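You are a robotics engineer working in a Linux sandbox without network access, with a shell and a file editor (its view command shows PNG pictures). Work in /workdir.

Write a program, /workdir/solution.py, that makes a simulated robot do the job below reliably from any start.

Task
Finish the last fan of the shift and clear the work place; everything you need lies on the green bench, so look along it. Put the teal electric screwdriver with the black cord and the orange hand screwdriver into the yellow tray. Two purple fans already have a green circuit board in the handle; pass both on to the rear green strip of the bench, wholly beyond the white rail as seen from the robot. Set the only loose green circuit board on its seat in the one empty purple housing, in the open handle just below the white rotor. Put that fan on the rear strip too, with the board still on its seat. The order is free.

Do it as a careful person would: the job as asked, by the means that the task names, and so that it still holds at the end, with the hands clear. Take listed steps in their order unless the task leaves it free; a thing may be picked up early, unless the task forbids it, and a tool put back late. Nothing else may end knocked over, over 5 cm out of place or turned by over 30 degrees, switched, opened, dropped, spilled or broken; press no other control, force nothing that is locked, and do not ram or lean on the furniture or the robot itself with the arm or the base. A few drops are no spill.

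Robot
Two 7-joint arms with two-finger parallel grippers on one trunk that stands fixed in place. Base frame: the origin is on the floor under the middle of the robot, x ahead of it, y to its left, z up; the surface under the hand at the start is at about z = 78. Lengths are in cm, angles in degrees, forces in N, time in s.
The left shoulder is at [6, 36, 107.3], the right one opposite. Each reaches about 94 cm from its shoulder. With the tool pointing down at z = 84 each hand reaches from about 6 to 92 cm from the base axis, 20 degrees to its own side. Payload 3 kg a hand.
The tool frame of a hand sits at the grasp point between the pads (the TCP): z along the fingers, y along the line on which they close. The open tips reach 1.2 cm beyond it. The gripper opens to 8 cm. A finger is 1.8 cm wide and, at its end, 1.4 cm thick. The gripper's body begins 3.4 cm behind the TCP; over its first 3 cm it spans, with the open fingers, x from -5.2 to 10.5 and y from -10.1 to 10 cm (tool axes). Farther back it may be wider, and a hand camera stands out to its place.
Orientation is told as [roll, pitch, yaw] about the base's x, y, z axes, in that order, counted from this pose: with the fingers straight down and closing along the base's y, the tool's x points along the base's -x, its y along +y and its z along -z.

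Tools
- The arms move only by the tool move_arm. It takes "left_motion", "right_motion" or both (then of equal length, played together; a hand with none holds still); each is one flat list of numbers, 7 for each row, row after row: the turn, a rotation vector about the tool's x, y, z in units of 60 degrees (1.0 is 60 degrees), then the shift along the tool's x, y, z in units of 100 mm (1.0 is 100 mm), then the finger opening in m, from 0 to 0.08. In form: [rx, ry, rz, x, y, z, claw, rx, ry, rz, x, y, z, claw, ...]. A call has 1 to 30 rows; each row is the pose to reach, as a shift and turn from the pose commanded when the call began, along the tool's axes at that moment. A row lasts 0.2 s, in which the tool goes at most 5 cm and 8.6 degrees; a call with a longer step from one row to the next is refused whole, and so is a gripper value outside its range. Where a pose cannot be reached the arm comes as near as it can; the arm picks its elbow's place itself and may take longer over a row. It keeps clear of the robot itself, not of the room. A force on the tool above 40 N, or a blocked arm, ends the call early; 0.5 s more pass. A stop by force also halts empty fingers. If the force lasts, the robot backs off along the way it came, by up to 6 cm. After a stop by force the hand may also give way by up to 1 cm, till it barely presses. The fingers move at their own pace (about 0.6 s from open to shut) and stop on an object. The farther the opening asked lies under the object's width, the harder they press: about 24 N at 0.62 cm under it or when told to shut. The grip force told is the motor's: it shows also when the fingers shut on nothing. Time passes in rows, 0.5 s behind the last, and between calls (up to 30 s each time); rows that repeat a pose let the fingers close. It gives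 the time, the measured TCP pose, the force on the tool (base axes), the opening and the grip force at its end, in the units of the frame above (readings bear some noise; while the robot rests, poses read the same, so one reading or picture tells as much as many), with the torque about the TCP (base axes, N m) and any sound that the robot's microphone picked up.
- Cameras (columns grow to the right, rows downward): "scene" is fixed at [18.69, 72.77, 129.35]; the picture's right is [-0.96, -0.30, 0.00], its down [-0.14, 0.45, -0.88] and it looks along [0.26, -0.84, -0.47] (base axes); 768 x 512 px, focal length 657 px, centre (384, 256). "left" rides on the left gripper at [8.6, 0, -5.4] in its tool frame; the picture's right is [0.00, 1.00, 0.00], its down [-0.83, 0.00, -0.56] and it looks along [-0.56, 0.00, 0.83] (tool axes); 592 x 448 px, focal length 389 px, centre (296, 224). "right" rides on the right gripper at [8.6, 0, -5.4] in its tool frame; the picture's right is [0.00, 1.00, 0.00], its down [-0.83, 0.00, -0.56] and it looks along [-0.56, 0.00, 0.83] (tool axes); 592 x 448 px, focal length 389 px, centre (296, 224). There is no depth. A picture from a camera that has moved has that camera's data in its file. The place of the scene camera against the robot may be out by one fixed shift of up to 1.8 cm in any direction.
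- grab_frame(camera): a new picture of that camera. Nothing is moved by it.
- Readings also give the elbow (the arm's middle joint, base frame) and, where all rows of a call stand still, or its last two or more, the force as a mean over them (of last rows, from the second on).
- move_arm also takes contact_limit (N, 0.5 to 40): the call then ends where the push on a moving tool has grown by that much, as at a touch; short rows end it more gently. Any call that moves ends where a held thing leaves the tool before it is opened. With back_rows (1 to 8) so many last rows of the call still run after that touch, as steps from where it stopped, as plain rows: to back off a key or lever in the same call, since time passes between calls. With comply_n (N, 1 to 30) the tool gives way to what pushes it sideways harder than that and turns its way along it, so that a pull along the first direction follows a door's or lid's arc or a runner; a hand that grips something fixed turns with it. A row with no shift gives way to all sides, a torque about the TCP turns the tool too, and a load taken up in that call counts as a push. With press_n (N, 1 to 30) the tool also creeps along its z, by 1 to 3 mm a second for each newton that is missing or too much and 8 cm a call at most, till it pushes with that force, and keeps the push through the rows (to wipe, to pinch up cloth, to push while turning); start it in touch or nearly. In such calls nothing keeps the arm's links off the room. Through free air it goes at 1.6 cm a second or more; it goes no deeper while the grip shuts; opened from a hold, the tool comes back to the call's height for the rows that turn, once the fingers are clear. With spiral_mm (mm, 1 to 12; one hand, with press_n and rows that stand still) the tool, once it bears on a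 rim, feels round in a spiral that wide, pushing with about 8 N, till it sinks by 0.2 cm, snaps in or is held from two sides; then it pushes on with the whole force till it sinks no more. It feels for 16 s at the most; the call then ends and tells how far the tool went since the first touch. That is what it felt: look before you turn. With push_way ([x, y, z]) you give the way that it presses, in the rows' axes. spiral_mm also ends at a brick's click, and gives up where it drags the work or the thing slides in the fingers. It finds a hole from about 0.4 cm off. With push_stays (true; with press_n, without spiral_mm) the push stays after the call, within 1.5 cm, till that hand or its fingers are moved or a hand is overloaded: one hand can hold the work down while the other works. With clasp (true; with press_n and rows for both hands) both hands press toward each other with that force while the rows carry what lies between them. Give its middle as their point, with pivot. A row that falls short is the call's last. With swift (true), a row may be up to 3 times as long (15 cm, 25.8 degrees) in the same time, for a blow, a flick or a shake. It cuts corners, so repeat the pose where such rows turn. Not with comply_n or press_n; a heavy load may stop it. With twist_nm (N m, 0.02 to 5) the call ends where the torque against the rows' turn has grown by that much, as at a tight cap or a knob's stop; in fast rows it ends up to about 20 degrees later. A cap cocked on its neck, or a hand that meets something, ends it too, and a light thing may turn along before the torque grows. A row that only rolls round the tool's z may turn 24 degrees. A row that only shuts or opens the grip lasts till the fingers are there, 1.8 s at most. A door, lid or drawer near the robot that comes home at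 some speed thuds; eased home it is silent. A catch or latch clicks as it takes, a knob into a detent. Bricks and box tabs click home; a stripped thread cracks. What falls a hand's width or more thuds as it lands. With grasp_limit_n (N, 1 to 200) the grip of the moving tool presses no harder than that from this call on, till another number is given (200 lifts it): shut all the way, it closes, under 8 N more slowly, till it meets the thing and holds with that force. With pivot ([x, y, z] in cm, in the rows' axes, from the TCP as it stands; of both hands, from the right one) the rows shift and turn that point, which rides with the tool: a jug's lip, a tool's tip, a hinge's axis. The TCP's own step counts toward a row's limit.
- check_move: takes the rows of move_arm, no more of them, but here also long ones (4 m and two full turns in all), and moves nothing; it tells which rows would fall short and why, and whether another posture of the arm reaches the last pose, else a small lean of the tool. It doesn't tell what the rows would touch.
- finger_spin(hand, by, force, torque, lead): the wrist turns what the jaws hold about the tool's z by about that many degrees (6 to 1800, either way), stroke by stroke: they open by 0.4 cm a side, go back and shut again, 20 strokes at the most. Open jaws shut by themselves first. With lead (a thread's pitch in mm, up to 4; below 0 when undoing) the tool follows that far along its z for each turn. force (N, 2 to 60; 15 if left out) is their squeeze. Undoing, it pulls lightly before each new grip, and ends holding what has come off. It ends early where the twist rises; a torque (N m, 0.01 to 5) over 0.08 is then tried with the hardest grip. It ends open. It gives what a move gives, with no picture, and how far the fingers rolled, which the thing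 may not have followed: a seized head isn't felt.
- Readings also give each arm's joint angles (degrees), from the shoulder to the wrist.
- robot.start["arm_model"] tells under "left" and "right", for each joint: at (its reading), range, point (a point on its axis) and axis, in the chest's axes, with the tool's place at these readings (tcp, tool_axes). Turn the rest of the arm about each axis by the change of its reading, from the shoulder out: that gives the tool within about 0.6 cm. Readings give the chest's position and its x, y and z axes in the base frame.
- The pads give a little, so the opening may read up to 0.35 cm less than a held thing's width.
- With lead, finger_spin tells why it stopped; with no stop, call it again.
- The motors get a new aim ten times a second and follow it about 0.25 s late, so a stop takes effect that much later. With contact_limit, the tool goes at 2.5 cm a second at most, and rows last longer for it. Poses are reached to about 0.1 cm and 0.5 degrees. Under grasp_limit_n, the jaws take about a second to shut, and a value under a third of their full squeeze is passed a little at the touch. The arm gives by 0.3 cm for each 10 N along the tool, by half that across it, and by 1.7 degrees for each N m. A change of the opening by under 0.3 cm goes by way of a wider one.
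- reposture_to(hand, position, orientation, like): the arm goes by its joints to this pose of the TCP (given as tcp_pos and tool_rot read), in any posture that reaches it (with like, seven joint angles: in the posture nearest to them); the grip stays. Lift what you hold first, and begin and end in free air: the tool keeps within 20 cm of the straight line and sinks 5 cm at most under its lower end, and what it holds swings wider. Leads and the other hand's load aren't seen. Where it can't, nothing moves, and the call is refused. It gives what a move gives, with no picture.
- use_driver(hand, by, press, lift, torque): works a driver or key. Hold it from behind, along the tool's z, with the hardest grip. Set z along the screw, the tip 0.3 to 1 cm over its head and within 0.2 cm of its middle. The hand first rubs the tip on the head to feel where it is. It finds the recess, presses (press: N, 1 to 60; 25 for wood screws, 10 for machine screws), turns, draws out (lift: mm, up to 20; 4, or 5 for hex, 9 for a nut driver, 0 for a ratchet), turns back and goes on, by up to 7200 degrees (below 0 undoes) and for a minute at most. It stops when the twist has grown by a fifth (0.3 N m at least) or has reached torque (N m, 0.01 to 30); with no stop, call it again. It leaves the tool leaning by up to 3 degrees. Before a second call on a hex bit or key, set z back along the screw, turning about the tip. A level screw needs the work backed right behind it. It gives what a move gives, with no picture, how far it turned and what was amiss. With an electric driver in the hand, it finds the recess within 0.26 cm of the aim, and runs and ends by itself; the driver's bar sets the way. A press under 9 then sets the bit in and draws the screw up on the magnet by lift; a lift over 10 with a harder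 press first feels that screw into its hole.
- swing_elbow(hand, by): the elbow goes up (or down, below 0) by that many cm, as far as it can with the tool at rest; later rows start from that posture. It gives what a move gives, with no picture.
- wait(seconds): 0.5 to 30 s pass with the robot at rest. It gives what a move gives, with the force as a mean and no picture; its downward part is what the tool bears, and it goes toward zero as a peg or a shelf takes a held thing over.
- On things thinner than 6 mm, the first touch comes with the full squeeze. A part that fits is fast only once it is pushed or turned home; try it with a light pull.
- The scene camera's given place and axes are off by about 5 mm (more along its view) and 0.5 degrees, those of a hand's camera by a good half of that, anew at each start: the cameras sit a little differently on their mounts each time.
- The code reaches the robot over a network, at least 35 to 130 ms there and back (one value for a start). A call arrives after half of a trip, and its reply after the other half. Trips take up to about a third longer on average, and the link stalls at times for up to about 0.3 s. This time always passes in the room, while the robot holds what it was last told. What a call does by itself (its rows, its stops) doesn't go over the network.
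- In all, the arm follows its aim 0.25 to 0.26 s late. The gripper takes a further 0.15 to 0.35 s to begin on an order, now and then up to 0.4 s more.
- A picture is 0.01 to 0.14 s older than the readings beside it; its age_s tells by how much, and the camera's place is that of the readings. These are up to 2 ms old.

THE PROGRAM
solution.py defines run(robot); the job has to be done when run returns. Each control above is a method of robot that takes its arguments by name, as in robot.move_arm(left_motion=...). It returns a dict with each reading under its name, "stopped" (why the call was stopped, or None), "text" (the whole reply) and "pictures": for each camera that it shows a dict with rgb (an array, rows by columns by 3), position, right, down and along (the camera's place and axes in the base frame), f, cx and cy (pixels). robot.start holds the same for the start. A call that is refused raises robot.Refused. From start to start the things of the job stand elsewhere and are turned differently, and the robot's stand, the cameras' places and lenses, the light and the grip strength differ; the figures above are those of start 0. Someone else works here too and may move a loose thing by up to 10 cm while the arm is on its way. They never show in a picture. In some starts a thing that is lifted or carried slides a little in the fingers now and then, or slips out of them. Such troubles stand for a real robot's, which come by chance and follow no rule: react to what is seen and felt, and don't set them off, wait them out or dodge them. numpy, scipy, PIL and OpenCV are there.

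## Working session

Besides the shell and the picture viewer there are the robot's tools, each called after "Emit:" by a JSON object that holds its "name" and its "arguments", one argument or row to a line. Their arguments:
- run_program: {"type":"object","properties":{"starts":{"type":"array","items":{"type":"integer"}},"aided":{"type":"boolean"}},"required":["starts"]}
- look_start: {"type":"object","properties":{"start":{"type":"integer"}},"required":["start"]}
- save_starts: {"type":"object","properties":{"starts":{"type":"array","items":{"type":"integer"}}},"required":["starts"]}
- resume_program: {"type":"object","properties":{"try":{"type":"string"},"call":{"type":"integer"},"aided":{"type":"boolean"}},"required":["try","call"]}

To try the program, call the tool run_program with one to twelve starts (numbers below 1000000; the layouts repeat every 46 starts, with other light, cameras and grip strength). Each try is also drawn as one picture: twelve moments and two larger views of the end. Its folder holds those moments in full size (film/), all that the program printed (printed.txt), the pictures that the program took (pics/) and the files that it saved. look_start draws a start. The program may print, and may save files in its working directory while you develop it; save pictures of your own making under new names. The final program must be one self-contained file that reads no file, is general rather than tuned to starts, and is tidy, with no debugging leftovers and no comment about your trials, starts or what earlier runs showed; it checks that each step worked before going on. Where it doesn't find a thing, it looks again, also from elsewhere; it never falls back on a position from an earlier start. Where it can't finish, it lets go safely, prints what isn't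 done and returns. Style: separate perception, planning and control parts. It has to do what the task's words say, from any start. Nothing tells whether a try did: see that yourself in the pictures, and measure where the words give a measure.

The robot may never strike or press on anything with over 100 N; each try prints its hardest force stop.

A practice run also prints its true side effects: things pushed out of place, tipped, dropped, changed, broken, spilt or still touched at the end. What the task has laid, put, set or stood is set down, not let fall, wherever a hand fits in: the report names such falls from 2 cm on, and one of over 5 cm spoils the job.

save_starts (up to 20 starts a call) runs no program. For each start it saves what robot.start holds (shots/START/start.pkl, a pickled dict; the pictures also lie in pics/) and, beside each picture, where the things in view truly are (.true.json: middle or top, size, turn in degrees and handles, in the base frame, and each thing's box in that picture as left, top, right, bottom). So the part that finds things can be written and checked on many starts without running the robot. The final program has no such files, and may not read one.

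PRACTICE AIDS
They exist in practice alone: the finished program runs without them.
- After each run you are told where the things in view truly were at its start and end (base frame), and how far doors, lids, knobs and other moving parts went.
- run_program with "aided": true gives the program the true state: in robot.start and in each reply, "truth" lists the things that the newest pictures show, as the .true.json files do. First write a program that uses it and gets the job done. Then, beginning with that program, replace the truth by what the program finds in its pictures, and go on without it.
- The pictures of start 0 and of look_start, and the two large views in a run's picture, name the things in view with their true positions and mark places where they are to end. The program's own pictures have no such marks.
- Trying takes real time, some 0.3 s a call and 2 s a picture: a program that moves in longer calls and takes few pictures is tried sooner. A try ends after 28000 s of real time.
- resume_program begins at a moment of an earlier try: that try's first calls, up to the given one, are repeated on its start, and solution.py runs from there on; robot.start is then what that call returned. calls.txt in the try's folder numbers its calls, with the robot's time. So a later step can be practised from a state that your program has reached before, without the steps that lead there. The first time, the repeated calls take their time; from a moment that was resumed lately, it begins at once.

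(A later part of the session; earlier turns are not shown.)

Emit:
{"name": "run_program", "arguments": {
  "starts": [12,0,1,2,4,5,7,10,13,14]
}}

```text
start 12: the program ran to its end; ended at 339 s after 224 calls; force stops 0; side effects: none; picture: runs/035_start12/film.png
truly, at the start (base frame, cm): electric screwdriver middle [24.7, -20.9, 79.9], turned 7.0 degrees; yellow tray middle [45.5, -37.3, 80.0], turned -93.0 degrees; hand screwdriver middle [29.5, 23.0, 79.5], turned 128.0 degrees; right finished fan housing middle [58.0, 23.7, 81.3], turned -93.0 degrees; rear bench strip top [79.0, 6.0, 78.0], turned -90.0 degrees; left finished fan housing middle [58.0, 33.0, 81.3], turned -96.0 degrees; circuit board middle [51.6, -11.9, 78.4], turned -173.0 degrees; current fan board seat top [29.0, 7.2, 80.8], turned -88.0 degrees; current fan housing middle [29.7, 7.6, 80.5], turned -88.0 degrees; right finished fan rotor middle [62.8, 23.5, 82.8], turned to -0.0 degrees (shut 0.0, open 360.0); motor lead middle [57.2, 25.5, 82.6]; display lead middle [56.3, 23.0, 82.4]; display lead middle [57.0, 31.2, 82.6]; left finished fan rotor middle [62.8, 32.5, 82.8], turned to -0.0 degrees (shut 0.0, open 360.0); fitted circuit board middle [57.3, 23.5, 82.1], turned -93.0 degrees; narrow motor plug middle [55.6, 26.5, 81.5], turned -93.0 degrees
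truly, at the end (base frame, cm): electric screwdriver middle [24.7, -20.9, 79.9], turned 7.0 degrees; yellow tray middle [45.5, -37.3, 80.0], turned -93.0 degrees; hand screwdriver middle [29.5, 23.0, 79.5], turned 128.0 degrees; right finished fan housing middle [58.0, 23.7, 81.3], turned -93.0 degrees; rear bench strip top [79.0, 6.0, 78.0], turned -90.0 degrees; left finished fan housing middle [58.0, 33.0, 81.3], turned -96.0 degrees; circuit board middle [28.7, 3.3, 81.2], turned -85.0 degrees; current fan board seat top [28.7, 3.3, 80.8], turned -85.0 degrees; current fan housing middle [29.3, 3.7, 80.5], turned -85.0 degrees; screwdriver plug middle [52.6, -66.0, 86.5], turned -90.0 degrees; voltage knob middle [35.8, 69.7, 84.9], turned to 0.0 degrees (shut 0.0, open 240.0); screwdriver cord middle [33.6, -59.0, 78.5]; motor tester middle [35.5, 75.5, 81.0], turned -90.0 degrees; tester cord middle [49.3, 80.3, 79.0]; motor lead middle [56.5, 33.7, 82.4]; tester plug middle [52.6, 89.0, 86.5], turned -90.0 degrees
truly, parts that move: right finished fan rotor turns from 0 (shut) to 360 (open) degrees: -0 at the start, -0 to -0 on the way, -0 at the end; left finished fan rotor turns from 0 (shut) to 360 (open) degrees: -0 at the start, -0 to -0 on the way, -0 at the end; voltage knob turns from 0 (shut) to 240 (open) degrees: 0 at the start, 0 to 0 on the way, 0 at the end; current fan rotor turns from 0 (shut) to 360 (open) degrees: 0 at the start, -0.4 to 1.9 on the way, 1.5 at the end; direction switch slides from 0 (shut) to 14 (open) mm: 0 at the start, 0 to 0 on the way, 0 at the end; torque ring turns from 0 (shut) to 180 (open) degrees: 45 at the start, 45 to 45 on the way, 45 at the end; screwdriver bit turns from 0 (shut) to 360 (open) degrees: -0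 at the start, -0 to -0 on the way, -0 at the end
board onto its seat: the held thing left the fingers
All done.

start 0: the program ran to its end; ended at 372 s after 255 calls; force stops 0; side effects: none; picture: runs/035_start0/film.png
truly, at the start (base frame, cm): electric screwdriver middle [29.7, -26.0, 79.9], turned 7.0 degrees; yellow tray middle [50.8, -39.7, 80.0], turned -91.0 degrees; hand screwdriver middle [47.1, 21.3, 79.5], turned -76.0 degrees; right finished fan housing middle [63.0, 18.7, 81.3], turned -93.0 degrees; rear bench strip top [84.0, 1.0, 78.0], turned -90.0 degrees; left finished fan housing middle [63.0, 28.0, 81.3], turned -96.0 degrees; circuit board middle [56.3, -17.8, 78.4], turned -155.0 degrees; current fan board seat top [37.2, -0.2, 80.8], turned 56.0 degrees; current fan housing middle [36.5, -0.1, 80.5], turned 56.0 degrees; display lead middle [61.3, 18.0, 82.4]; motor lead middle [62.2, 20.5, 82.6]; wide display plug middle [58.3, 18.7, 81.6], turned 57.0 degrees; fitted circuit board middle [62.3, 18.5, 82.1], turned -93.0 degrees; narrow motor plug middle [60.6, 21.5, 81.5], turned -93.0 degrees; display lead middle [62.0, 26.2, 82.6]; wide display plug middle [60.3, 25.6, 81.5], turned -96.0 degrees
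truly, at the end (base frame, cm): electric screwdriver middle [29.7, -26.0, 79.9], turned 7.0 degrees; yellow tray middle [50.8, -39.7, 80.0], turned -91.0 degrees; hand screwdriver middle [47.1, 21.3, 79.5], turned -76.0 degrees; right finished fan housing middle [63.0, 18.7, 81.3], turned -93.0 degrees; left finished fan housing middle [63.0, 28.0, 81.3], turned -96.0 degrees; circuit board middle [36.6, -0.1, 81.5], turned 47.0 degrees; current fan board seat top [36.5, -0.3, 80.8], turned 47.0 degrees; current fan housing middle [35.8, -0.1, 80.5], turned 47.0 degrees; screwdriver plug middle [57.6, -71.0, 86.5], turned -90.0 degrees; screwdriver cord middle [38.7, -63.8, 78.5]
truly, parts that move: voltage knob turns from 0 (shut) to 240 (open) degrees: 0 at the start, 0 to 0 on the way, 0 at the end; tester switch turns from 0 (shut) to 24 (open) degrees: -0 at the start, -0 to -0 on the way, -0 at the end; current fan rotor turns from 0 (shut) to 360 (open) degrees: -0 at the start, -0.8 to 3.4 on the way, 3.4 at the end; left finished fan rotor turns from 0 (shut) to 360 (open) degrees: -0 at the start, -0 to -0 on the way, -0 at the end; right finished fan rotor turns from 0 (shut) to 360 (open) degrees: -0 at the start, -0 to -0 on the way, -0 at the end; start lever turns from 0 (shut) to 8 (open) degrees: -0 at the start, -0 to -0 on the way, -0 at the end; direction switch slides from 0 (shut) to 14 (open) mm: 0 at the start, 0 to 0 on the way, 0 at the end; screwdriver bit turns from 0 (shut) to 360 (open) degrees: -0 at the start, -0 to -0 on the way, -0 at the end
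board onto its seat: the fingers met 0.0 cm instead of 0.9 cm
board onto its seat: the held thing left the fingers
board onto its seat: the hand bears on something
Not done: board onto its seat

start 1: the program ran to its end; ended at 286 s after 198 calls; force stops 0; side effects: none; picture: runs/035_start1/film.png
truly, at the start (base frame, cm): electric screwdriver middle [29.7, -26.0, 79.9], turned 7.0 degrees; yellow tray middle [50.8, -39.7, 80.0], turned -91.0 degrees; hand screwdriver middle [28.2, 21.5, 79.5], turned -91.0 degrees; right finished fan housing middle [63.0, 18.7, 81.3], turned -93.0 degrees; rear bench strip top [84.0, 1.0, 78.0], turned -90.0 degrees; left finished fan housing middle [63.0, 28.0, 81.3], turned -96.0 degrees; circuit board middle [43.3, 8.2, 78.4], turned -77.0 degrees; current fan board seat top [42.7, -0.5, 80.8], turned 83.0 degrees; current fan housing middle [42.0, -0.8, 80.5], turned 83.0 degrees; wide display plug middle [58.3, 18.7, 81.6], turned 57.0 degrees; display lead middle [61.3, 18.0, 82.4]; motor lead middle [62.2, 20.5, 82.6]; screw tray middle [43.2, -14.9, 79.5], turned -100.0 degrees; narrow motor plug middle [60.6, 21.5, 81.5], turned -93.0 degrees; fitted circuit board middle [62.3, 18.5, 82.1], turned -93.0 degrees; wide display plug middle [60.3, 25.6, 81.5], turned -96.0 degrees
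truly, at the end (base frame, cm): electric screwdriver middle [29.7, -26.0, 79.9], turned 7.0 degrees; yellow tray middle [50.8, -39.7, 80.0], turned -91.0 degrees; hand screwdriver middle [28.2, 21.5, 79.5], turned -91.0 degrees; right finished fan housing middle [63.0, 18.7, 81.3], turned -93.0 degrees; rear bench strip top [84.0, 1.0, 78.0], turned -90.0 degrees; left finished fan housing middle [63.0, 28.0, 81.3], turned -96.0 degrees; circuit board middle [43.1, 17.6, 81.2], turned 55.0 degrees; current fan board seat top [43.2, 17.7, 80.8], turned 55.0 degrees; current fan housing middle [42.4, 17.8, 80.5], turned 55.0 degrees; screwdriver plug middle [57.6, -71.0, 86.5], turned -90.0 degrees; screwdriver cord middle [38.7, -63.8, 78.5]
truly, parts that move: voltage knob turns from 0 (shut) to 240 (open) degrees: 0 at the start, 0 to 0 on the way, 0 at the end; tester switch turns from 0 (shut) to 24 (open) degrees: -0 at the start, -0 to -0 on the way, -0 at the end; current fan rotor turns from 0 (shut) to 360 (open) degrees: 0 at the start, -0.2 to 6.5 on the way, 6.4 at the end; left finished fan rotor turns from 0 (shut) to 360 (open) degrees: -0 at the start, -0 to -0 on the way, -0 at the end; right finished fan rotor turns from 0 (shut) to 360 (open) degrees: -0 at the start, -0 to -0 on the way, -0 at the end; start lever turns from 0 (shut) to 8 (open) degrees: -0 at the start, -0 to -0 on the way, -0 at the end; direction switch slides from 0 (shut) to 14 (open) mm: 0 at the start, 0 to 0 on the way, 0 at the end; screwdriver bit turns from 0 (shut) to 360 (open) degrees: -0 at the start, -0 to -0 on the way, -0 at the end
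All done.

start 2: the program ran to its end; ended at 277 s after 198 calls; force stops 0; side effects: none; picture: runs/035_start2/film.png
truly, at the start (base frame, cm): electric screwdriver middle [34.8, -25.9, 79.9], turned 7.0 degrees; yellow tray middle [54.6, -41.8, 80.0], turned -10.0 degrees; hand screwdriver middle [55.1, 30.9, 79.5], turned 89.0 degrees; right finished fan housing middle [68.0, 18.7, 81.3], turned -93.0 degrees; rear bench strip top [89.0, 1.0, 78.0], turned -90.0 degrees; left finished fan housing middle [68.0, 28.0, 81.3], turned -96.0 degrees; circuit board middle [60.7, -1.1, 78.4], turned -145.0 degrees; current fan board seat top [47.3, 3.2, 80.8], turned 132.0 degrees; current fan housing middle [47.0, 2.5, 80.5], turned 132.0 degrees; screw middle [46.5, -17.0, 80.1], turned -32.0 degrees; screw middle [46.6, -16.4, 80.1], turned -70.0 degrees; screw middle [46.7, -15.8, 80.1], turned -48.0 degrees; screw middle [46.8, -15.2, 80.1], turned -28.0 degrees; screw middle [47.0, -14.6, 80.1], turned -29.0 degrees; screw middle [46.3, -14.5, 80.1], turned -57.0 degrees; screw middle [47.1, -14.0, 80.1], turned -23.0 degrees
truly, at the end (base frame, cm): electric screwdriver middle [34.8, -25.9, 79.9], turned 7.0 degrees; yellow tray middle [54.6, -41.8, 80.0], turned -10.0 degrees; hand screwdriver middle [55.1, 30.9, 79.5], turned 89.0 degrees; right finished fan housing middle [68.0, 18.7, 81.3], turned -93.0 degrees; rear bench strip top [89.0, 1.0, 78.0], turned -90.0 degrees; left finished fan housing middle [68.0, 28.0, 81.3], turned -96.0 degrees; circuit board middle [47.7, 3.0, 81.2], turned 126.0 degrees; current fan board seat top [47.7, 3.0, 80.8], turned 127.0 degrees; current fan housing middle [47.3, 2.3,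 80.5], turned 127.0 degrees; screwdriver cord middle [43.6, -63.8, 78.6]; screwdriver plug middle [62.6, -71.0, 86.5], turned -90.0 degrees
truly, parts that move: voltage knob turns from 0 (shut) to 240 (open) degrees: 0 at the start, 0 to 0 on the way, 0 at the end; tester switch turns from 0 (shut) to 24 (open) degrees: -0 at the start, -0 to -0 on the way, -0 at the end; current fan rotor turns from 0 (shut) to 360 (open) degrees: 0 at the start, -0.3 to 3.1 on the way, 3.1 at the end; screwdriver bit turns from 0 (shut) to 360 (open) degrees: -0 at the start, -0 to -0 on the way, -0 at the end; direction switch slides from 0 (shut) to 14 (open) mm: 0 at the start, 0 to 0 on the way, 0 at the end; start lever turns from 0 (shut) to 8 (open) degrees: -0 at the start, -0 to -0 on the way, -0 at the end; torque ring turns from 0 (shut) to 180 (open) degrees: 45 at the start, 45 to 45 on the way, 45 at the end; right finished fan rotor turns from 0 (shut) to 360 (open) degrees: -0 at the start, -0 to -0 on the way, -0 at the end
All done.

start 4: the program ran to its end; ended at 383 s after 288 calls; force stops 0; side effects: none; picture: runs/035_start4/film.png
truly, at the start (base frame, cm): electric screwdriver middle [34.7, -16.0, 79.9], turned 7.0 degrees; yellow tray middle [55.8, -29.7, 80.0], turned -91.0 degrees; hand screwdriver middle [43.9, 32.3, 79.5], turned -175.0 degrees; right finished fan housing middle [68.0, 28.7, 81.3], turned -93.0 degrees; rear bench strip top [89.0, 11.0, 78.0], turned -90.0 degrees; left finished fan housing middle [68.0, 38.0, 81.3], turned -96.0 degrees; circuit board middle [61.8, 8.0, 78.4], turned 147.0 degrees; current fan board seat top [45.9, 13.9, 80.8], turned -68.0 degrees; current fan housing middle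 [46.4, 14.4, 80.5], turned -68.0 degrees; current fan rotor middle [50.9, 16.2, 82.0], turned to 0.0 degrees (shut 0.0, open 360.0); motor lead middle [44.5, 15.1, 81.6]; display lead middle [45.3, 12.9, 81.6]; narrow motor plug middle [41.7, 13.7, 80.8], turned 46.0 degrees; wide display plug middle [42.4, 11.9, 80.8], turned 17.0 degrees; wide display plug middle [63.3, 28.7, 81.6], turned 57.0 degrees; display lead middle [66.3, 28.0, 82.4]
truly, at the end (base frame, cm): electric screwdriver middle [34.7, -16.0, 79.9], turned 7.0 degrees; yellow tray middle [55.8, -29.7, 80.0], turned -91.0 degrees; hand screwdriver middle [43.9, 32.3, 79.5], turned -175.0 degrees; right finished fan housing middle [68.0, 28.7, 81.3], turned -93.0 degrees; rear bench strip top [89.0, 11.0, 78.0], turned -90.0 degrees; left finished fan housing middle [68.0, 38.0, 81.3], turned -96.0 degrees; circuit board middle [43.2, 12.4, 81.2], turned -54.0 degrees; current fan board seat top [43.2, 12.3, 80.8], turned -54.0 degrees; current fan housing middle [43.5, 13.0, 80.5], turned -54.0 degrees; screwdriver plug middle [62.6, -61.0, 86.5], turned -90.0 degrees; screwdriver cord middle [43.7, -53.8, 78.5]; narrow motor plug middle [63.4, 38.6, 81.6], turned 4.0 degrees; motor lead middle [66.5, 38.7, 82.4]; fitted circuit board middle [67.3, 37.7, 82.1], turned -96.0 degrees; display lead middle [67.0, 36.2, 82.6]; wide display plug middle [65.3, 35.6, 81.5], turned -96.0 degrees
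truly, parts that move: current fan rotor turns from 0 (shut) to 360 (open) degrees: 0 at the start, -1.4 to 4.1 on the way, 2.4 at the end; right finished fan rotor turns from 0 (shut) to 360 (open) degrees: -0 at the start, -0 to -0 on the way, -0 at the end; direction switch slides from 0 (shut) to 14 (open) mm: 0 at the start, 0 to 0 on the way, 0 at the end; start lever turns from 0 (shut) to 8 (open) degrees: -0 at the start, -0 to -0 on the way, -0 at the end; torque ring turns from 0 (shut) to 180 (open) degrees: 45 at the start, 45 to 45 on the way, 45 at the end; screwdriver bit turns from 0 (shut) to 360 (open) degrees: -0 at the start, -0 to -0 on the way, -0 at the end
All done.

start 5: the program ran to its end; ended at 328 s after 193 calls; force stops 0; side effects: none; picture: runs/035_start5/film.png
truly, at the start (base frame, cm): electric screwdriver middle [34.7, -21.0, 79.9], turned 7.0 degrees; yellow tray middle [58.8, -36.6, 80.1], turned 176.0 degrees; hand screwdriver middle [43.4, 21.9, 79.5], turned -8.0 degrees; right finished fan housing middle [68.0, 23.7, 81.3], turned -93.0 degrees; rear bench strip top [89.0, 6.0, 78.0], turned -90.0 degrees; left finished fan housing middle [68.0, 33.0, 81.3], turned -96.0 degrees; circuit board middle [60.0, -7.8, 78.4], turned -173.0 degrees; current fan board seat top [48.8, 7.6, 80.8], turned -135.0 degrees; current fan housing middle [49.5, 7.4, 80.5], turned -135.0 degrees; motor lead middle [67.2, 25.5, 82.6]; display lead middle [66.3, 23.0, 82.4]; display lead middle [67.0, 31.2, 82.6]; wide display plug middle [63.3, 23.7, 81.6], turned 57.0 degrees; fitted circuit board middle [67.3, 23.5, 82.1], turned -93.0 degrees; narrow motor plug middle [65.6, 26.5, 81.5], turned -93.0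 degrees; motor lead middle [66.5, 33.7, 82.4]
truly, at the end (base frame, cm): electric screwdriver middle [34.7, -21.0, 79.9], turned 7.0 degrees; yellow tray middle [58.8, -36.6, 80.1], turned 176.0 degrees; hand screwdriver middle [43.4, 21.9, 79.5], turned -8.0 degrees; right finished fan housing middle [68.0, 23.7, 81.3], turned -93.0 degrees; rear bench strip top [89.0, 6.0, 78.0], turned -90.0 degrees; left finished fan housing middle [68.0, 33.0, 81.3], turned -96.0 degrees; circuit board middle [46.2, 8.5, 81.2], turned -141.0 degrees; current fan board seat top [46.2, 8.6, 80.8], turned -141.0 degrees; current fan housing middle [46.8, 8.2, 80.5], turned -141.0 degrees; screwdriver plug middle [62.6, -66.0, 86.5], turned -90.0 degrees; screwdriver cord middle [43.7, -58.8, 78.6]; narrow motor plug middle [63.4, 33.6, 81.6], turned 4.0 degrees
truly, parts that move: voltage knob turns from 0 (shut) to 240 (open) degrees: 0 at the start, 0 to 0 on the way, 0 at the end; tester switch turns from 0 (shut) to 24 (open) degrees: -0 at the start, -0 to -0 on the way, -0 at the end; current fan rotor turns from 0 (shut) to 360 (open) degrees: 0 at the start, -0.8 to 0 on the way, -0.5 at the end; start lever turns from 0 (shut) to 8 (open) degrees: -0 at the start, -0 to -0 on the way, -0 at the end; direction switch slides from 0 (shut) to 14 (open) mm: 0 at the start, 0 to 0 on the way, 0 at the end; torque ring turns from 0 (shut) to 180 (open) degrees: 45 at the start, 45 to 45 on the way, 45 at the end; screwdriver bit turns from 0 (shut) to 360 (open) degrees: -0 at the start, -0 to -0 on the way, -0 at the end; right finished fan rotor turns from 0 (shut) to 360 (open) degrees: -0 at the start, -0 to -0 on the way, -0 at the end
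board onto its seat: the views of the board do not agree
board onto its seat: the held board or the fan under it is not where it should be
Not done: board onto its seat

start 7: the program ran to its end; ended at 293 s after 179 calls; force stops 0; side effects: none; picture: runs/035_start7/film.png
truly, at the start (base frame, cm): electric screwdriver middle [34.7, -21.0, 79.9], turned 7.0 degrees; yellow tray middle [55.8, -34.7, 80.0], turned -91.0 degrees; hand screwdriver middle [51.9, 35.0, 79.5], turned 96.0 degrees; right finished fan housing middle [68.0, 23.7, 81.3], turned -93.0 degrees; rear bench strip top [89.0, 6.0, 78.0], turned -90.0 degrees; left finished fan housing middle [68.0, 33.0, 81.3], turned -96.0 degrees; circuit board middle [61.9, -12.7, 78.4], turned 79.0 degrees; current fan board seat top [47.0, 11.4, 80.8], turned -124.0 degrees; current fan housing middle [47.8, 11.3, 80.5], turned -124.0 degrees; wide display plug middle [63.3, 23.7, 81.6], turned 57.0 degrees; display lead middle [66.3, 23.0, 82.4]; motor lead middle [67.2, 25.5, 82.6]; narrow motor plug middle [65.6, 26.5, 81.5], turned -93.0 degrees; fitted circuit board middle [67.3, 23.5, 82.1], turned -93.0 degrees; display lead middle [67.0, 31.2, 82.6]; narrow motor plug middle [63.4, 33.6, 81.6], turned 4.0 degrees
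truly, at the end (base frame, cm): electric screwdriver middle [34.7, -21.0, 79.9], turned 7.0 degrees; yellow tray middle [55.8, -34.7, 80.0], turned -91.0 degrees; hand screwdriver middle [51.9, 35.0, 79.5], turned 96.0 degrees; right finished fan housing middle [68.0, 23.7, 81.3], turned -93.0 degrees; rear bench strip top [89.0, 6.0, 78.0], turned -90.0 degrees; left finished fan housing middle [68.0, 33.0, 81.3], turned -96.0 degrees; circuit board middle [60.1, 11.7, 81.2], turned -157.0 degrees; current fan board seat top [60.1, 11.6, 80.8], turned -158.0 degrees; current fan housing middle [60.6, 11.2, 80.5], turned -158.0 degrees; voltage knob middle [45.8, 69.7, 84.9], turned to 0.0 degrees (shut 0.0, open 240.0); screwdriver plug middle [62.6, -66.0, 86.5], turned -90.0 degrees; screwdriver cord middle [43.7, -58.8, 78.5]; motor tester middle [45.5, 75.5, 81.0], turned -90.0 degrees; tester cord middle [59.3, 80.3, 79.0]; tester plug middle [62.6, 89.0, 86.5], turned -90.0 degrees
truly, parts that move: voltage knob turns from 0 (shut) to 240 (open) degrees: 0 at the start, 0 to 0 on the way, 0 at the end; tester switch turns from 0 (shut) to 24 (open) degrees: -0 at the start, -0 to -0 on the way, -0 at the end; current fan rotor turns from 0 (shut) to 360 (open) degrees: -0 at the start, -0.5 to 3.3 on the way, 3.3 at the end; right finished fan rotor turns from 0 (shut) to 360 (open) degrees: -0 at the start, -0 to -0 on the way, -0 at the end; direction switch slides from 0 (shut) to 14 (open) mm: 0 at the start, 0 to 0 on the way, 0 at the end; torque ring turns from 0 (shut) to 180 (open) degrees: 45 at the start, 45 to 45 on the way, 45 at the end; start lever turns from 0 (shut) to 8 (open) degrees: -0 at the start, -0 to -0 on the way, -0 at the end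; screwdriver bit turns from 0 (shut) to 360 (open) degrees: -0 at the start, -0 to -0 on the way, -0 at the end
All done.

start 10: the program ran to its end; ended at 327 s after 223 calls; force stops 0; side effects: none; picture: runs/035_start10/film.png
truly, at the start (base frame, cm): electric screwdriver middle [24.7, -20.9, 79.9], turned 7.0 degrees; yellow tray middle [46.0, -38.1, 80.0], turned 178.0 degrees; hand screwdriver middle [37.8, 29.9, 79.5], turned -74.0 degrees; right finished fan housing middle [58.0, 23.7, 81.3], turned -93.0 degrees; rear bench strip top [79.0, 6.0, 78.0], turned -90.0 degrees; left finished fan housing middle [58.0, 33.0, 81.3], turned -96.0 degrees; circuit board middle [52.8, 10.7, 78.4], turned -113.0 degrees; current fan board seat top [26.6, 6.2, 80.8], turned 1.0 degrees; current fan housing middle [26.3, 6.8, 80.5], turned 1.0 degrees; display lead middle [57.0, 31.2, 82.6]; left finished fan rotor middle [62.8, 32.5, 82.8], turned to -0.0 degrees (shut 0.0, open 360.0); motor lead middle [57.2, 25.5, 82.6]; right finished fan rotor middle [62.8, 23.5, 82.8], turned to -0.0 degrees (shut 0.0, open 360.0); motor lead middle [56.5, 33.7, 82.4]; fitted circuit board middle [57.3, 32.8, 82.1], turned -96.0 degrees; display lead middle [56.3, 23.0, 82.4]
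truly, at the end (base frame, cm): electric screwdriver middle [24.7, -20.9, 79.9], turned 7.0 degrees; yellow tray middle [46.0, -38.1, 80.0], turned 178.0 degrees; hand screwdriver middle [37.8, 29.9, 79.5], turned -74.0 degrees; right finished fan housing middle [58.0, 23.7, 81.3], turned -93.0 degrees; rear bench strip top [79.0, 6.0, 78.0], turned -90.0 degrees; left finished fan housing middle [58.0, 33.0, 81.3], turned -96.0 degrees; circuit board middle [27.5, 12.6, 81.2], turned 11.0 degrees; current fan board seat top [27.5, 12.7, 80.8], turned 10.0 degrees; current fan housing middle [27.1, 13.2, 80.5], turned 10.0 degrees; screwdriver plug middle [52.6, -66.0, 86.5], turned -90.0 degrees; voltage knob middle [35.8, 69.7, 84.9], turned to 0.0 degrees (shut 0.0, open 240.0); tester switch middle [29.7, 69.7, 83.9], turned to -0.0 degrees (shut 0.0, open 24.0); screwdriver cord middle [33.7, -58.8, 78.6]; motor tester middle [35.5, 75.5, 81.0], turned -90.0 degrees; tester cord middle [49.3, 80.3, 79.0]; motor lead middle [56.5, 33.7, 82.4]
truly, parts that move: left finished fan rotor turns from 0 (shut) to 360 (open) degrees: -0 at the start, -0 to -0 on the way, -0 at the end; right finished fan rotor turns from 0 (shut) to 360 (open) degrees: -0 at the start, -0 to -0 on the way, -0 at the end; current fan rotor turns from 0 (shut) to 360 (open) degrees: 0 at the start, -0.3 to 1.4 on the way, 1.4 at the end; voltage knob turns from 0 (shut) to 240 (open) degrees: 0 at the start, 0 to 0 on the way, 0 at the end; tester switch turns from 0 (shut) to 24 (open) degrees: -0 at the start, -0 to -0 on the way, -0 at the end; direction switch slides from 0 (shut) to 14 (open) mm: 0 at the start, 0 to 0 on the way, 0 at the end; torque ring turns from 0 (shut) to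 180 (open) degrees: 45 at the start, 45 to 45 on the way, 45 at the end; screwdriver bit turns from 0 (shut) to 360 (open) degrees: -0 at the start, -0 to -0 on the way, -0 at the end
All done.

start 13: the program ran to its end; ended at 404 s after 269 calls; force stops 0; side effects: none; picture: runs/035_start13/film.png
truly, at the start (base frame, cm): electric screwdriver middle [24.8, -20.9, 79.9], turned 7.0 degrees; yellow tray middle [45.8, -34.6, 80.0], turned -91.0 degrees; hand screwdriver middle [29.6, 17.5, 79.5], turned -160.0 degrees; right finished fan housing middle [58.0, 23.7, 81.3], turned -93.0 degrees; rear bench strip top [79.0, 6.0, 78.0], turned -90.0 degrees; left finished fan housing middle [58.0, 33.0, 81.3], turned -96.0 degrees; circuit board middle [49.4, -7.7, 78.4], turned 91.0 degrees; current fan board seat top [29.5, 3.9, 80.8], turned -107.0 degrees; current fan housing middle [30.2, 4.0, 80.5], turned -107.0 degrees; display lead middle [56.3, 23.0, 82.4]; wide display plug middle [53.3, 23.7, 81.6], turned 57.0 degrees; motor lead middle [57.2, 25.5, 82.6]; fitted circuit board middle [57.3, 23.5, 82.1], turned -93.0 degrees; narrow motor plug middle [55.6, 26.5, 81.5], turned -93.0 degrees; display lead middle [57.0, 31.3, 82.6]; wide display plug middle [55.3, 30.7, 81.5], turned -96.0 degrees
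truly, at the end (base frame, cm): electric screwdriver middle [24.8, -20.9, 79.9], turned 7.0 degrees; yellow tray middle [45.8, -34.6, 80.0], turned -91.0 degrees; hand screwdriver middle [29.6, 17.5, 79.5], turned -160.0 degrees; right finished fan housing middle [58.0, 23.7, 81.3], turned -93.0 degrees; left finished fan housing middle [58.0, 33.0, 81.3], turned -96.0 degrees; circuit board middle [33.7, 3.2, 81.2], turned -26.0 degrees; current fan board seat top [33.8, 3.2, 80.8], turned -27.0 degrees; current fan housing middle [33.8, 3.9, 80.5], turned -27.0 degrees; screwdriver plug middle [52.6, -66.0, 86.5], turned -90.0 degrees; voltage knob middle [35.8, 69.7, 84.9], turned to 0.0 degrees (shut 0.0, open 240.0); tester switch middle [29.7, 69.7, 83.9], turned to -0.0 degrees (shut 0.0, open 24.0); screwdriver cord middle [33.7, -58.8, 78.5]; motor tester middle [35.5, 75.5, 81.0], turned -90.0 degrees; tester cord middle [49.2, 80.3, 79.0]; tester plug middle [52.6, 89.0, 86.5], turned -90.0 degrees; fitted circuit board middle [57.3, 32.8, 82.1], turned -96.0 degrees
truly, parts that move: voltage knob turns from 0 (shut) to 240 (open) degrees: 0 at the start, 0 to 0 on the way, 0 at the end; current fan rotor turns from 0 (shut) to 360 (open) degrees: 0 at the start, -10.5 to 0.2 on the way, -10.5 at the end; right finished fan rotor turns from 0 (shut) to 360 (open) degrees: -0 at the start, -0 to -0 on the way, -0 at the end; left finished fan rotor turns from 0 (shut) to 360 (open) degrees: -0 at the start, -0 to -0 on the way, -0 at the end; tester switch turns from 0 (shut) to 24 (open) degrees: -0 at the start, -0 to -0 on the way, -0 at the end; direction switch slides from 0 (shut) to 14 (open) mm: 0 at the start, 0 to 0 on the way, 0 at the end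; torque ring turns from 0 (shut) to 180 (open) degrees: 45 at the start, 45 to 45 on the way, 45 at the end; screwdriver bit turns from 0 (shut) to 360 (open) degrees: -0 at the start, -0 to -0 on the way, -0 at the end
board onto its seat: the fingers met 0.0 cm instead of 0.9 cm
Not done: board onto its seat

start 14: the program ran to its end; ended at 294 s after 168 calls; force stops 0; side effects: none; picture: runs/035_start14/film.png
truly, at the start (base frame, cm): electric screwdriver middle [29.7, -26.0, 79.9], turned 7.0 degrees; yellow tray middle [50.8, -39.7, 80.0], turned -91.0 degrees; hand screwdriver middle [35.7, 16.2, 79.5], turned 67.0 degrees; right finished fan housing middle [63.0, 18.7, 81.3], turned -93.0 degrees; rear bench strip top [84.0, 1.0, 78.0], turned -90.0 degrees; left finished fan housing middle [63.0, 28.0, 81.3], turned -96.0 degrees; circuit board middle [52.2, -0.6, 78.4], turned 68.0 degrees; current fan board seat top [37.1, -0.3, 80.8], turned -89.0 degrees; current fan housing middle [37.8, 0.0, 80.5], turned -89.0 degrees; motor lead middle [62.2, 20.5, 82.6]; right finished fan rotor middle [67.8, 18.5, 82.8], turned to -0.0 degrees (shut 0.0, open 360.0); display lead middle [62.0, 26.2, 82.6]; display lead middle [61.3, 18.0, 82.4]; fitted circuit board middle [62.3, 18.5, 82.1], turned -93.0 degrees; left finished fan rotor middle [67.8, 27.5, 82.8], turned to -0.0 degrees (shut 0.0, open 360.0); narrow motor plug middle [60.6, 21.5, 81.5], turned -93.0 degrees
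truly, at the end (base frame, cm): electric screwdriver middle [29.7, -26.0, 79.9], turned 7.0 degrees; yellow tray middle [50.8, -39.7, 80.0], turned -91.0 degrees; hand screwdriver middle [35.7, 16.2, 79.5], turned 67.0 degrees; right finished fan housing middle [63.0, 18.7, 81.3], turned -93.0 degrees; rear bench strip top [84.0, 1.0, 78.0], turned -90.0 degrees; left finished fan housing middle [63.0, 28.0, 81.3], turned -96.0 degrees; circuit board middle [34.9, -1.7, 81.2], turned -53.0 degrees; current fan board seat top [35.0, -1.7, 80.8], turned -53.0 degrees; current fan housing middle [35.3, -1.0, 80.5], turned -53.0 degrees; voltage knob middle [40.8, 64.7, 84.9], turned to 0.0 degrees (shut 0.0, open 240.0); screwdriver plug middle [57.6, -71.0, 86.5], turned -90.0 degrees; motor tester middle [40.5, 70.5, 81.0], turned -90.0 degrees; screwdriver cord middle [38.7, -63.8, 78.5]
truly, parts that move: right finished fan rotor turns from 0 (shut) to 360 (open) degrees: -0 at the start, -0 to -0 on the way, -0 at the end; left finished fan rotor turns from 0 (shut) to 360 (open) degrees: -0 at the start, -0 to -0 on the way, -0 at the end; voltage knob turns from 0 (shut) to 240 (open) degrees: 0 at the start, 0 to 0 on the way, 0 at the end; tester switch turns from 0 (shut) to 24 (open) degrees: -0 at the start, -0 to -0 on the way, -0 at the end; current fan rotor turns from 0 (shut) to 360 (open) degrees: 0 at the start, -0.3 to 2.7 on the way, 2.7 at the end; start lever turns from 0 (shut) to 8 (open) degrees: -0 at the start, -0 to -0 on the way, -0 at the end; direction switch slides from 0 (shut) to 14 (open) mm: 0 at the start, 0 to 0 on the way, 0 at the end; screwdriver bit turns from 0 (shut) to 360 (open) degrees: -0 at the start, -0 to -0 on the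 way, -0 at the end
board onto its seat: the held thing left the fingers
All done.
```

```bash
cd /workdir; ls; wc -l src/*; cat mk.sh; cat sg.py; ls runs* 2>/dev/null | tail -50
```

```text
body.py
cal.pkl
cal0r.npy
cal2.pkl
cal3.pkl
crop.py
dev_collect.py
dev_drop.py
dev_exp1.py
dev_lib.py
dev_log.py
dev_seat.py
dev_way.py
dev_x.py
dv.py
dw.py
e1.py
ed.py
geo.py
k1.py
leads.pkl
lg.sh
lib0.py
mk.sh
mont.py
o1.txt
o2.txt
pics
runs
sg.py
sh.py
shots
solution.py
src
src_old
src_v23
src_v25
src_v34
start0
summ.py
t1.py
t10.py
t11.py
t12.py
t13.py
t14.py
t15.py
t16.py
t17.py
t18.py
t19.py
t2.py
t20.py
t21.py
t22.py
t23.py
t24.py
t25.py
t26.py
t27.py
t28.py
t29.py
t3.py
t30.py
t31.py
t32.py
t33.py
t34.py
t35.py
t36.py
t37.py
t38.py
t39.py
t4.py
t40.py
t41.py
t42.py
t43.py
t44.py
t45.py
t46.py
t47.py
t48.py
t5.py
t50.py
t51.py
t52.py
t53.py
t6.py
t7.py
t8.py
t9.py
v
  115 src/a_head.py
  331 src/b_models.py
   93 src/c0_view.py
   88 src/c1_fit.py
   64 src/c2_search.py
  233 src/c3_bench.py
  193 src/d2_plan.py
  104 src/d_plan.py
  156 src/e_control.py
  400 src/f_job.py
 1777 total
#!/bin/bash
cat src/a_head.py src/b_models.py src/c0_view.py src/c1_fit.py src/c2_search.py src/c3_bench.py src/d_plan.py src/d2_plan.py src/e_control.py src/f_job.py "$@" > solution.py
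python -c "import ast;ast.parse(open('solution.py').read())"
import sys,re
r=sys.argv[1]
for s in sys.argv[2:]:
    print('==',s)
    for l in open(f'runs/{r}_start{s}/log.txt'):
        m=re.search(r'sight (v\d+) corner \((.*?)\) hold \((.*?)\|(.*?)\) fan \((.*?)\|(\S+)',l)
        if m: print(m[1],m[2],'H',m[3].split()[0],m[3].split()[2],*m[4].split()[1:],'F',m[5],m[6])
        elif 'lead_cr' in l: print('  lead',l.split()[-1])
        elif re.search('seated|TROUBLE|> seat_board|unwind',l): print('  ',l[5:].strip()[:130])
022_start2
022_start4
023_start0
023_start3
024_start3
025_start1
025_start2
025_start3
025_start4
025_start5
025_start6
026_start3
027_start0
027_start4
027_start9
028_start4
029_start1
029_start4
029_start5
029_start6
029_start7
029_start8
030_start5
031_start10
031_start11
031_start12
031_start13
031_start4
031_start5
032_start4
033_start0
033_start11
033_start2
033_start7
034_start11
034_start12
034_start3
034_start6
034_start8
034_start9
035_start0
035_start1
035_start10
035_start12
035_start13
035_start14
035_start2
035_start4
035_start5
035_start7
```

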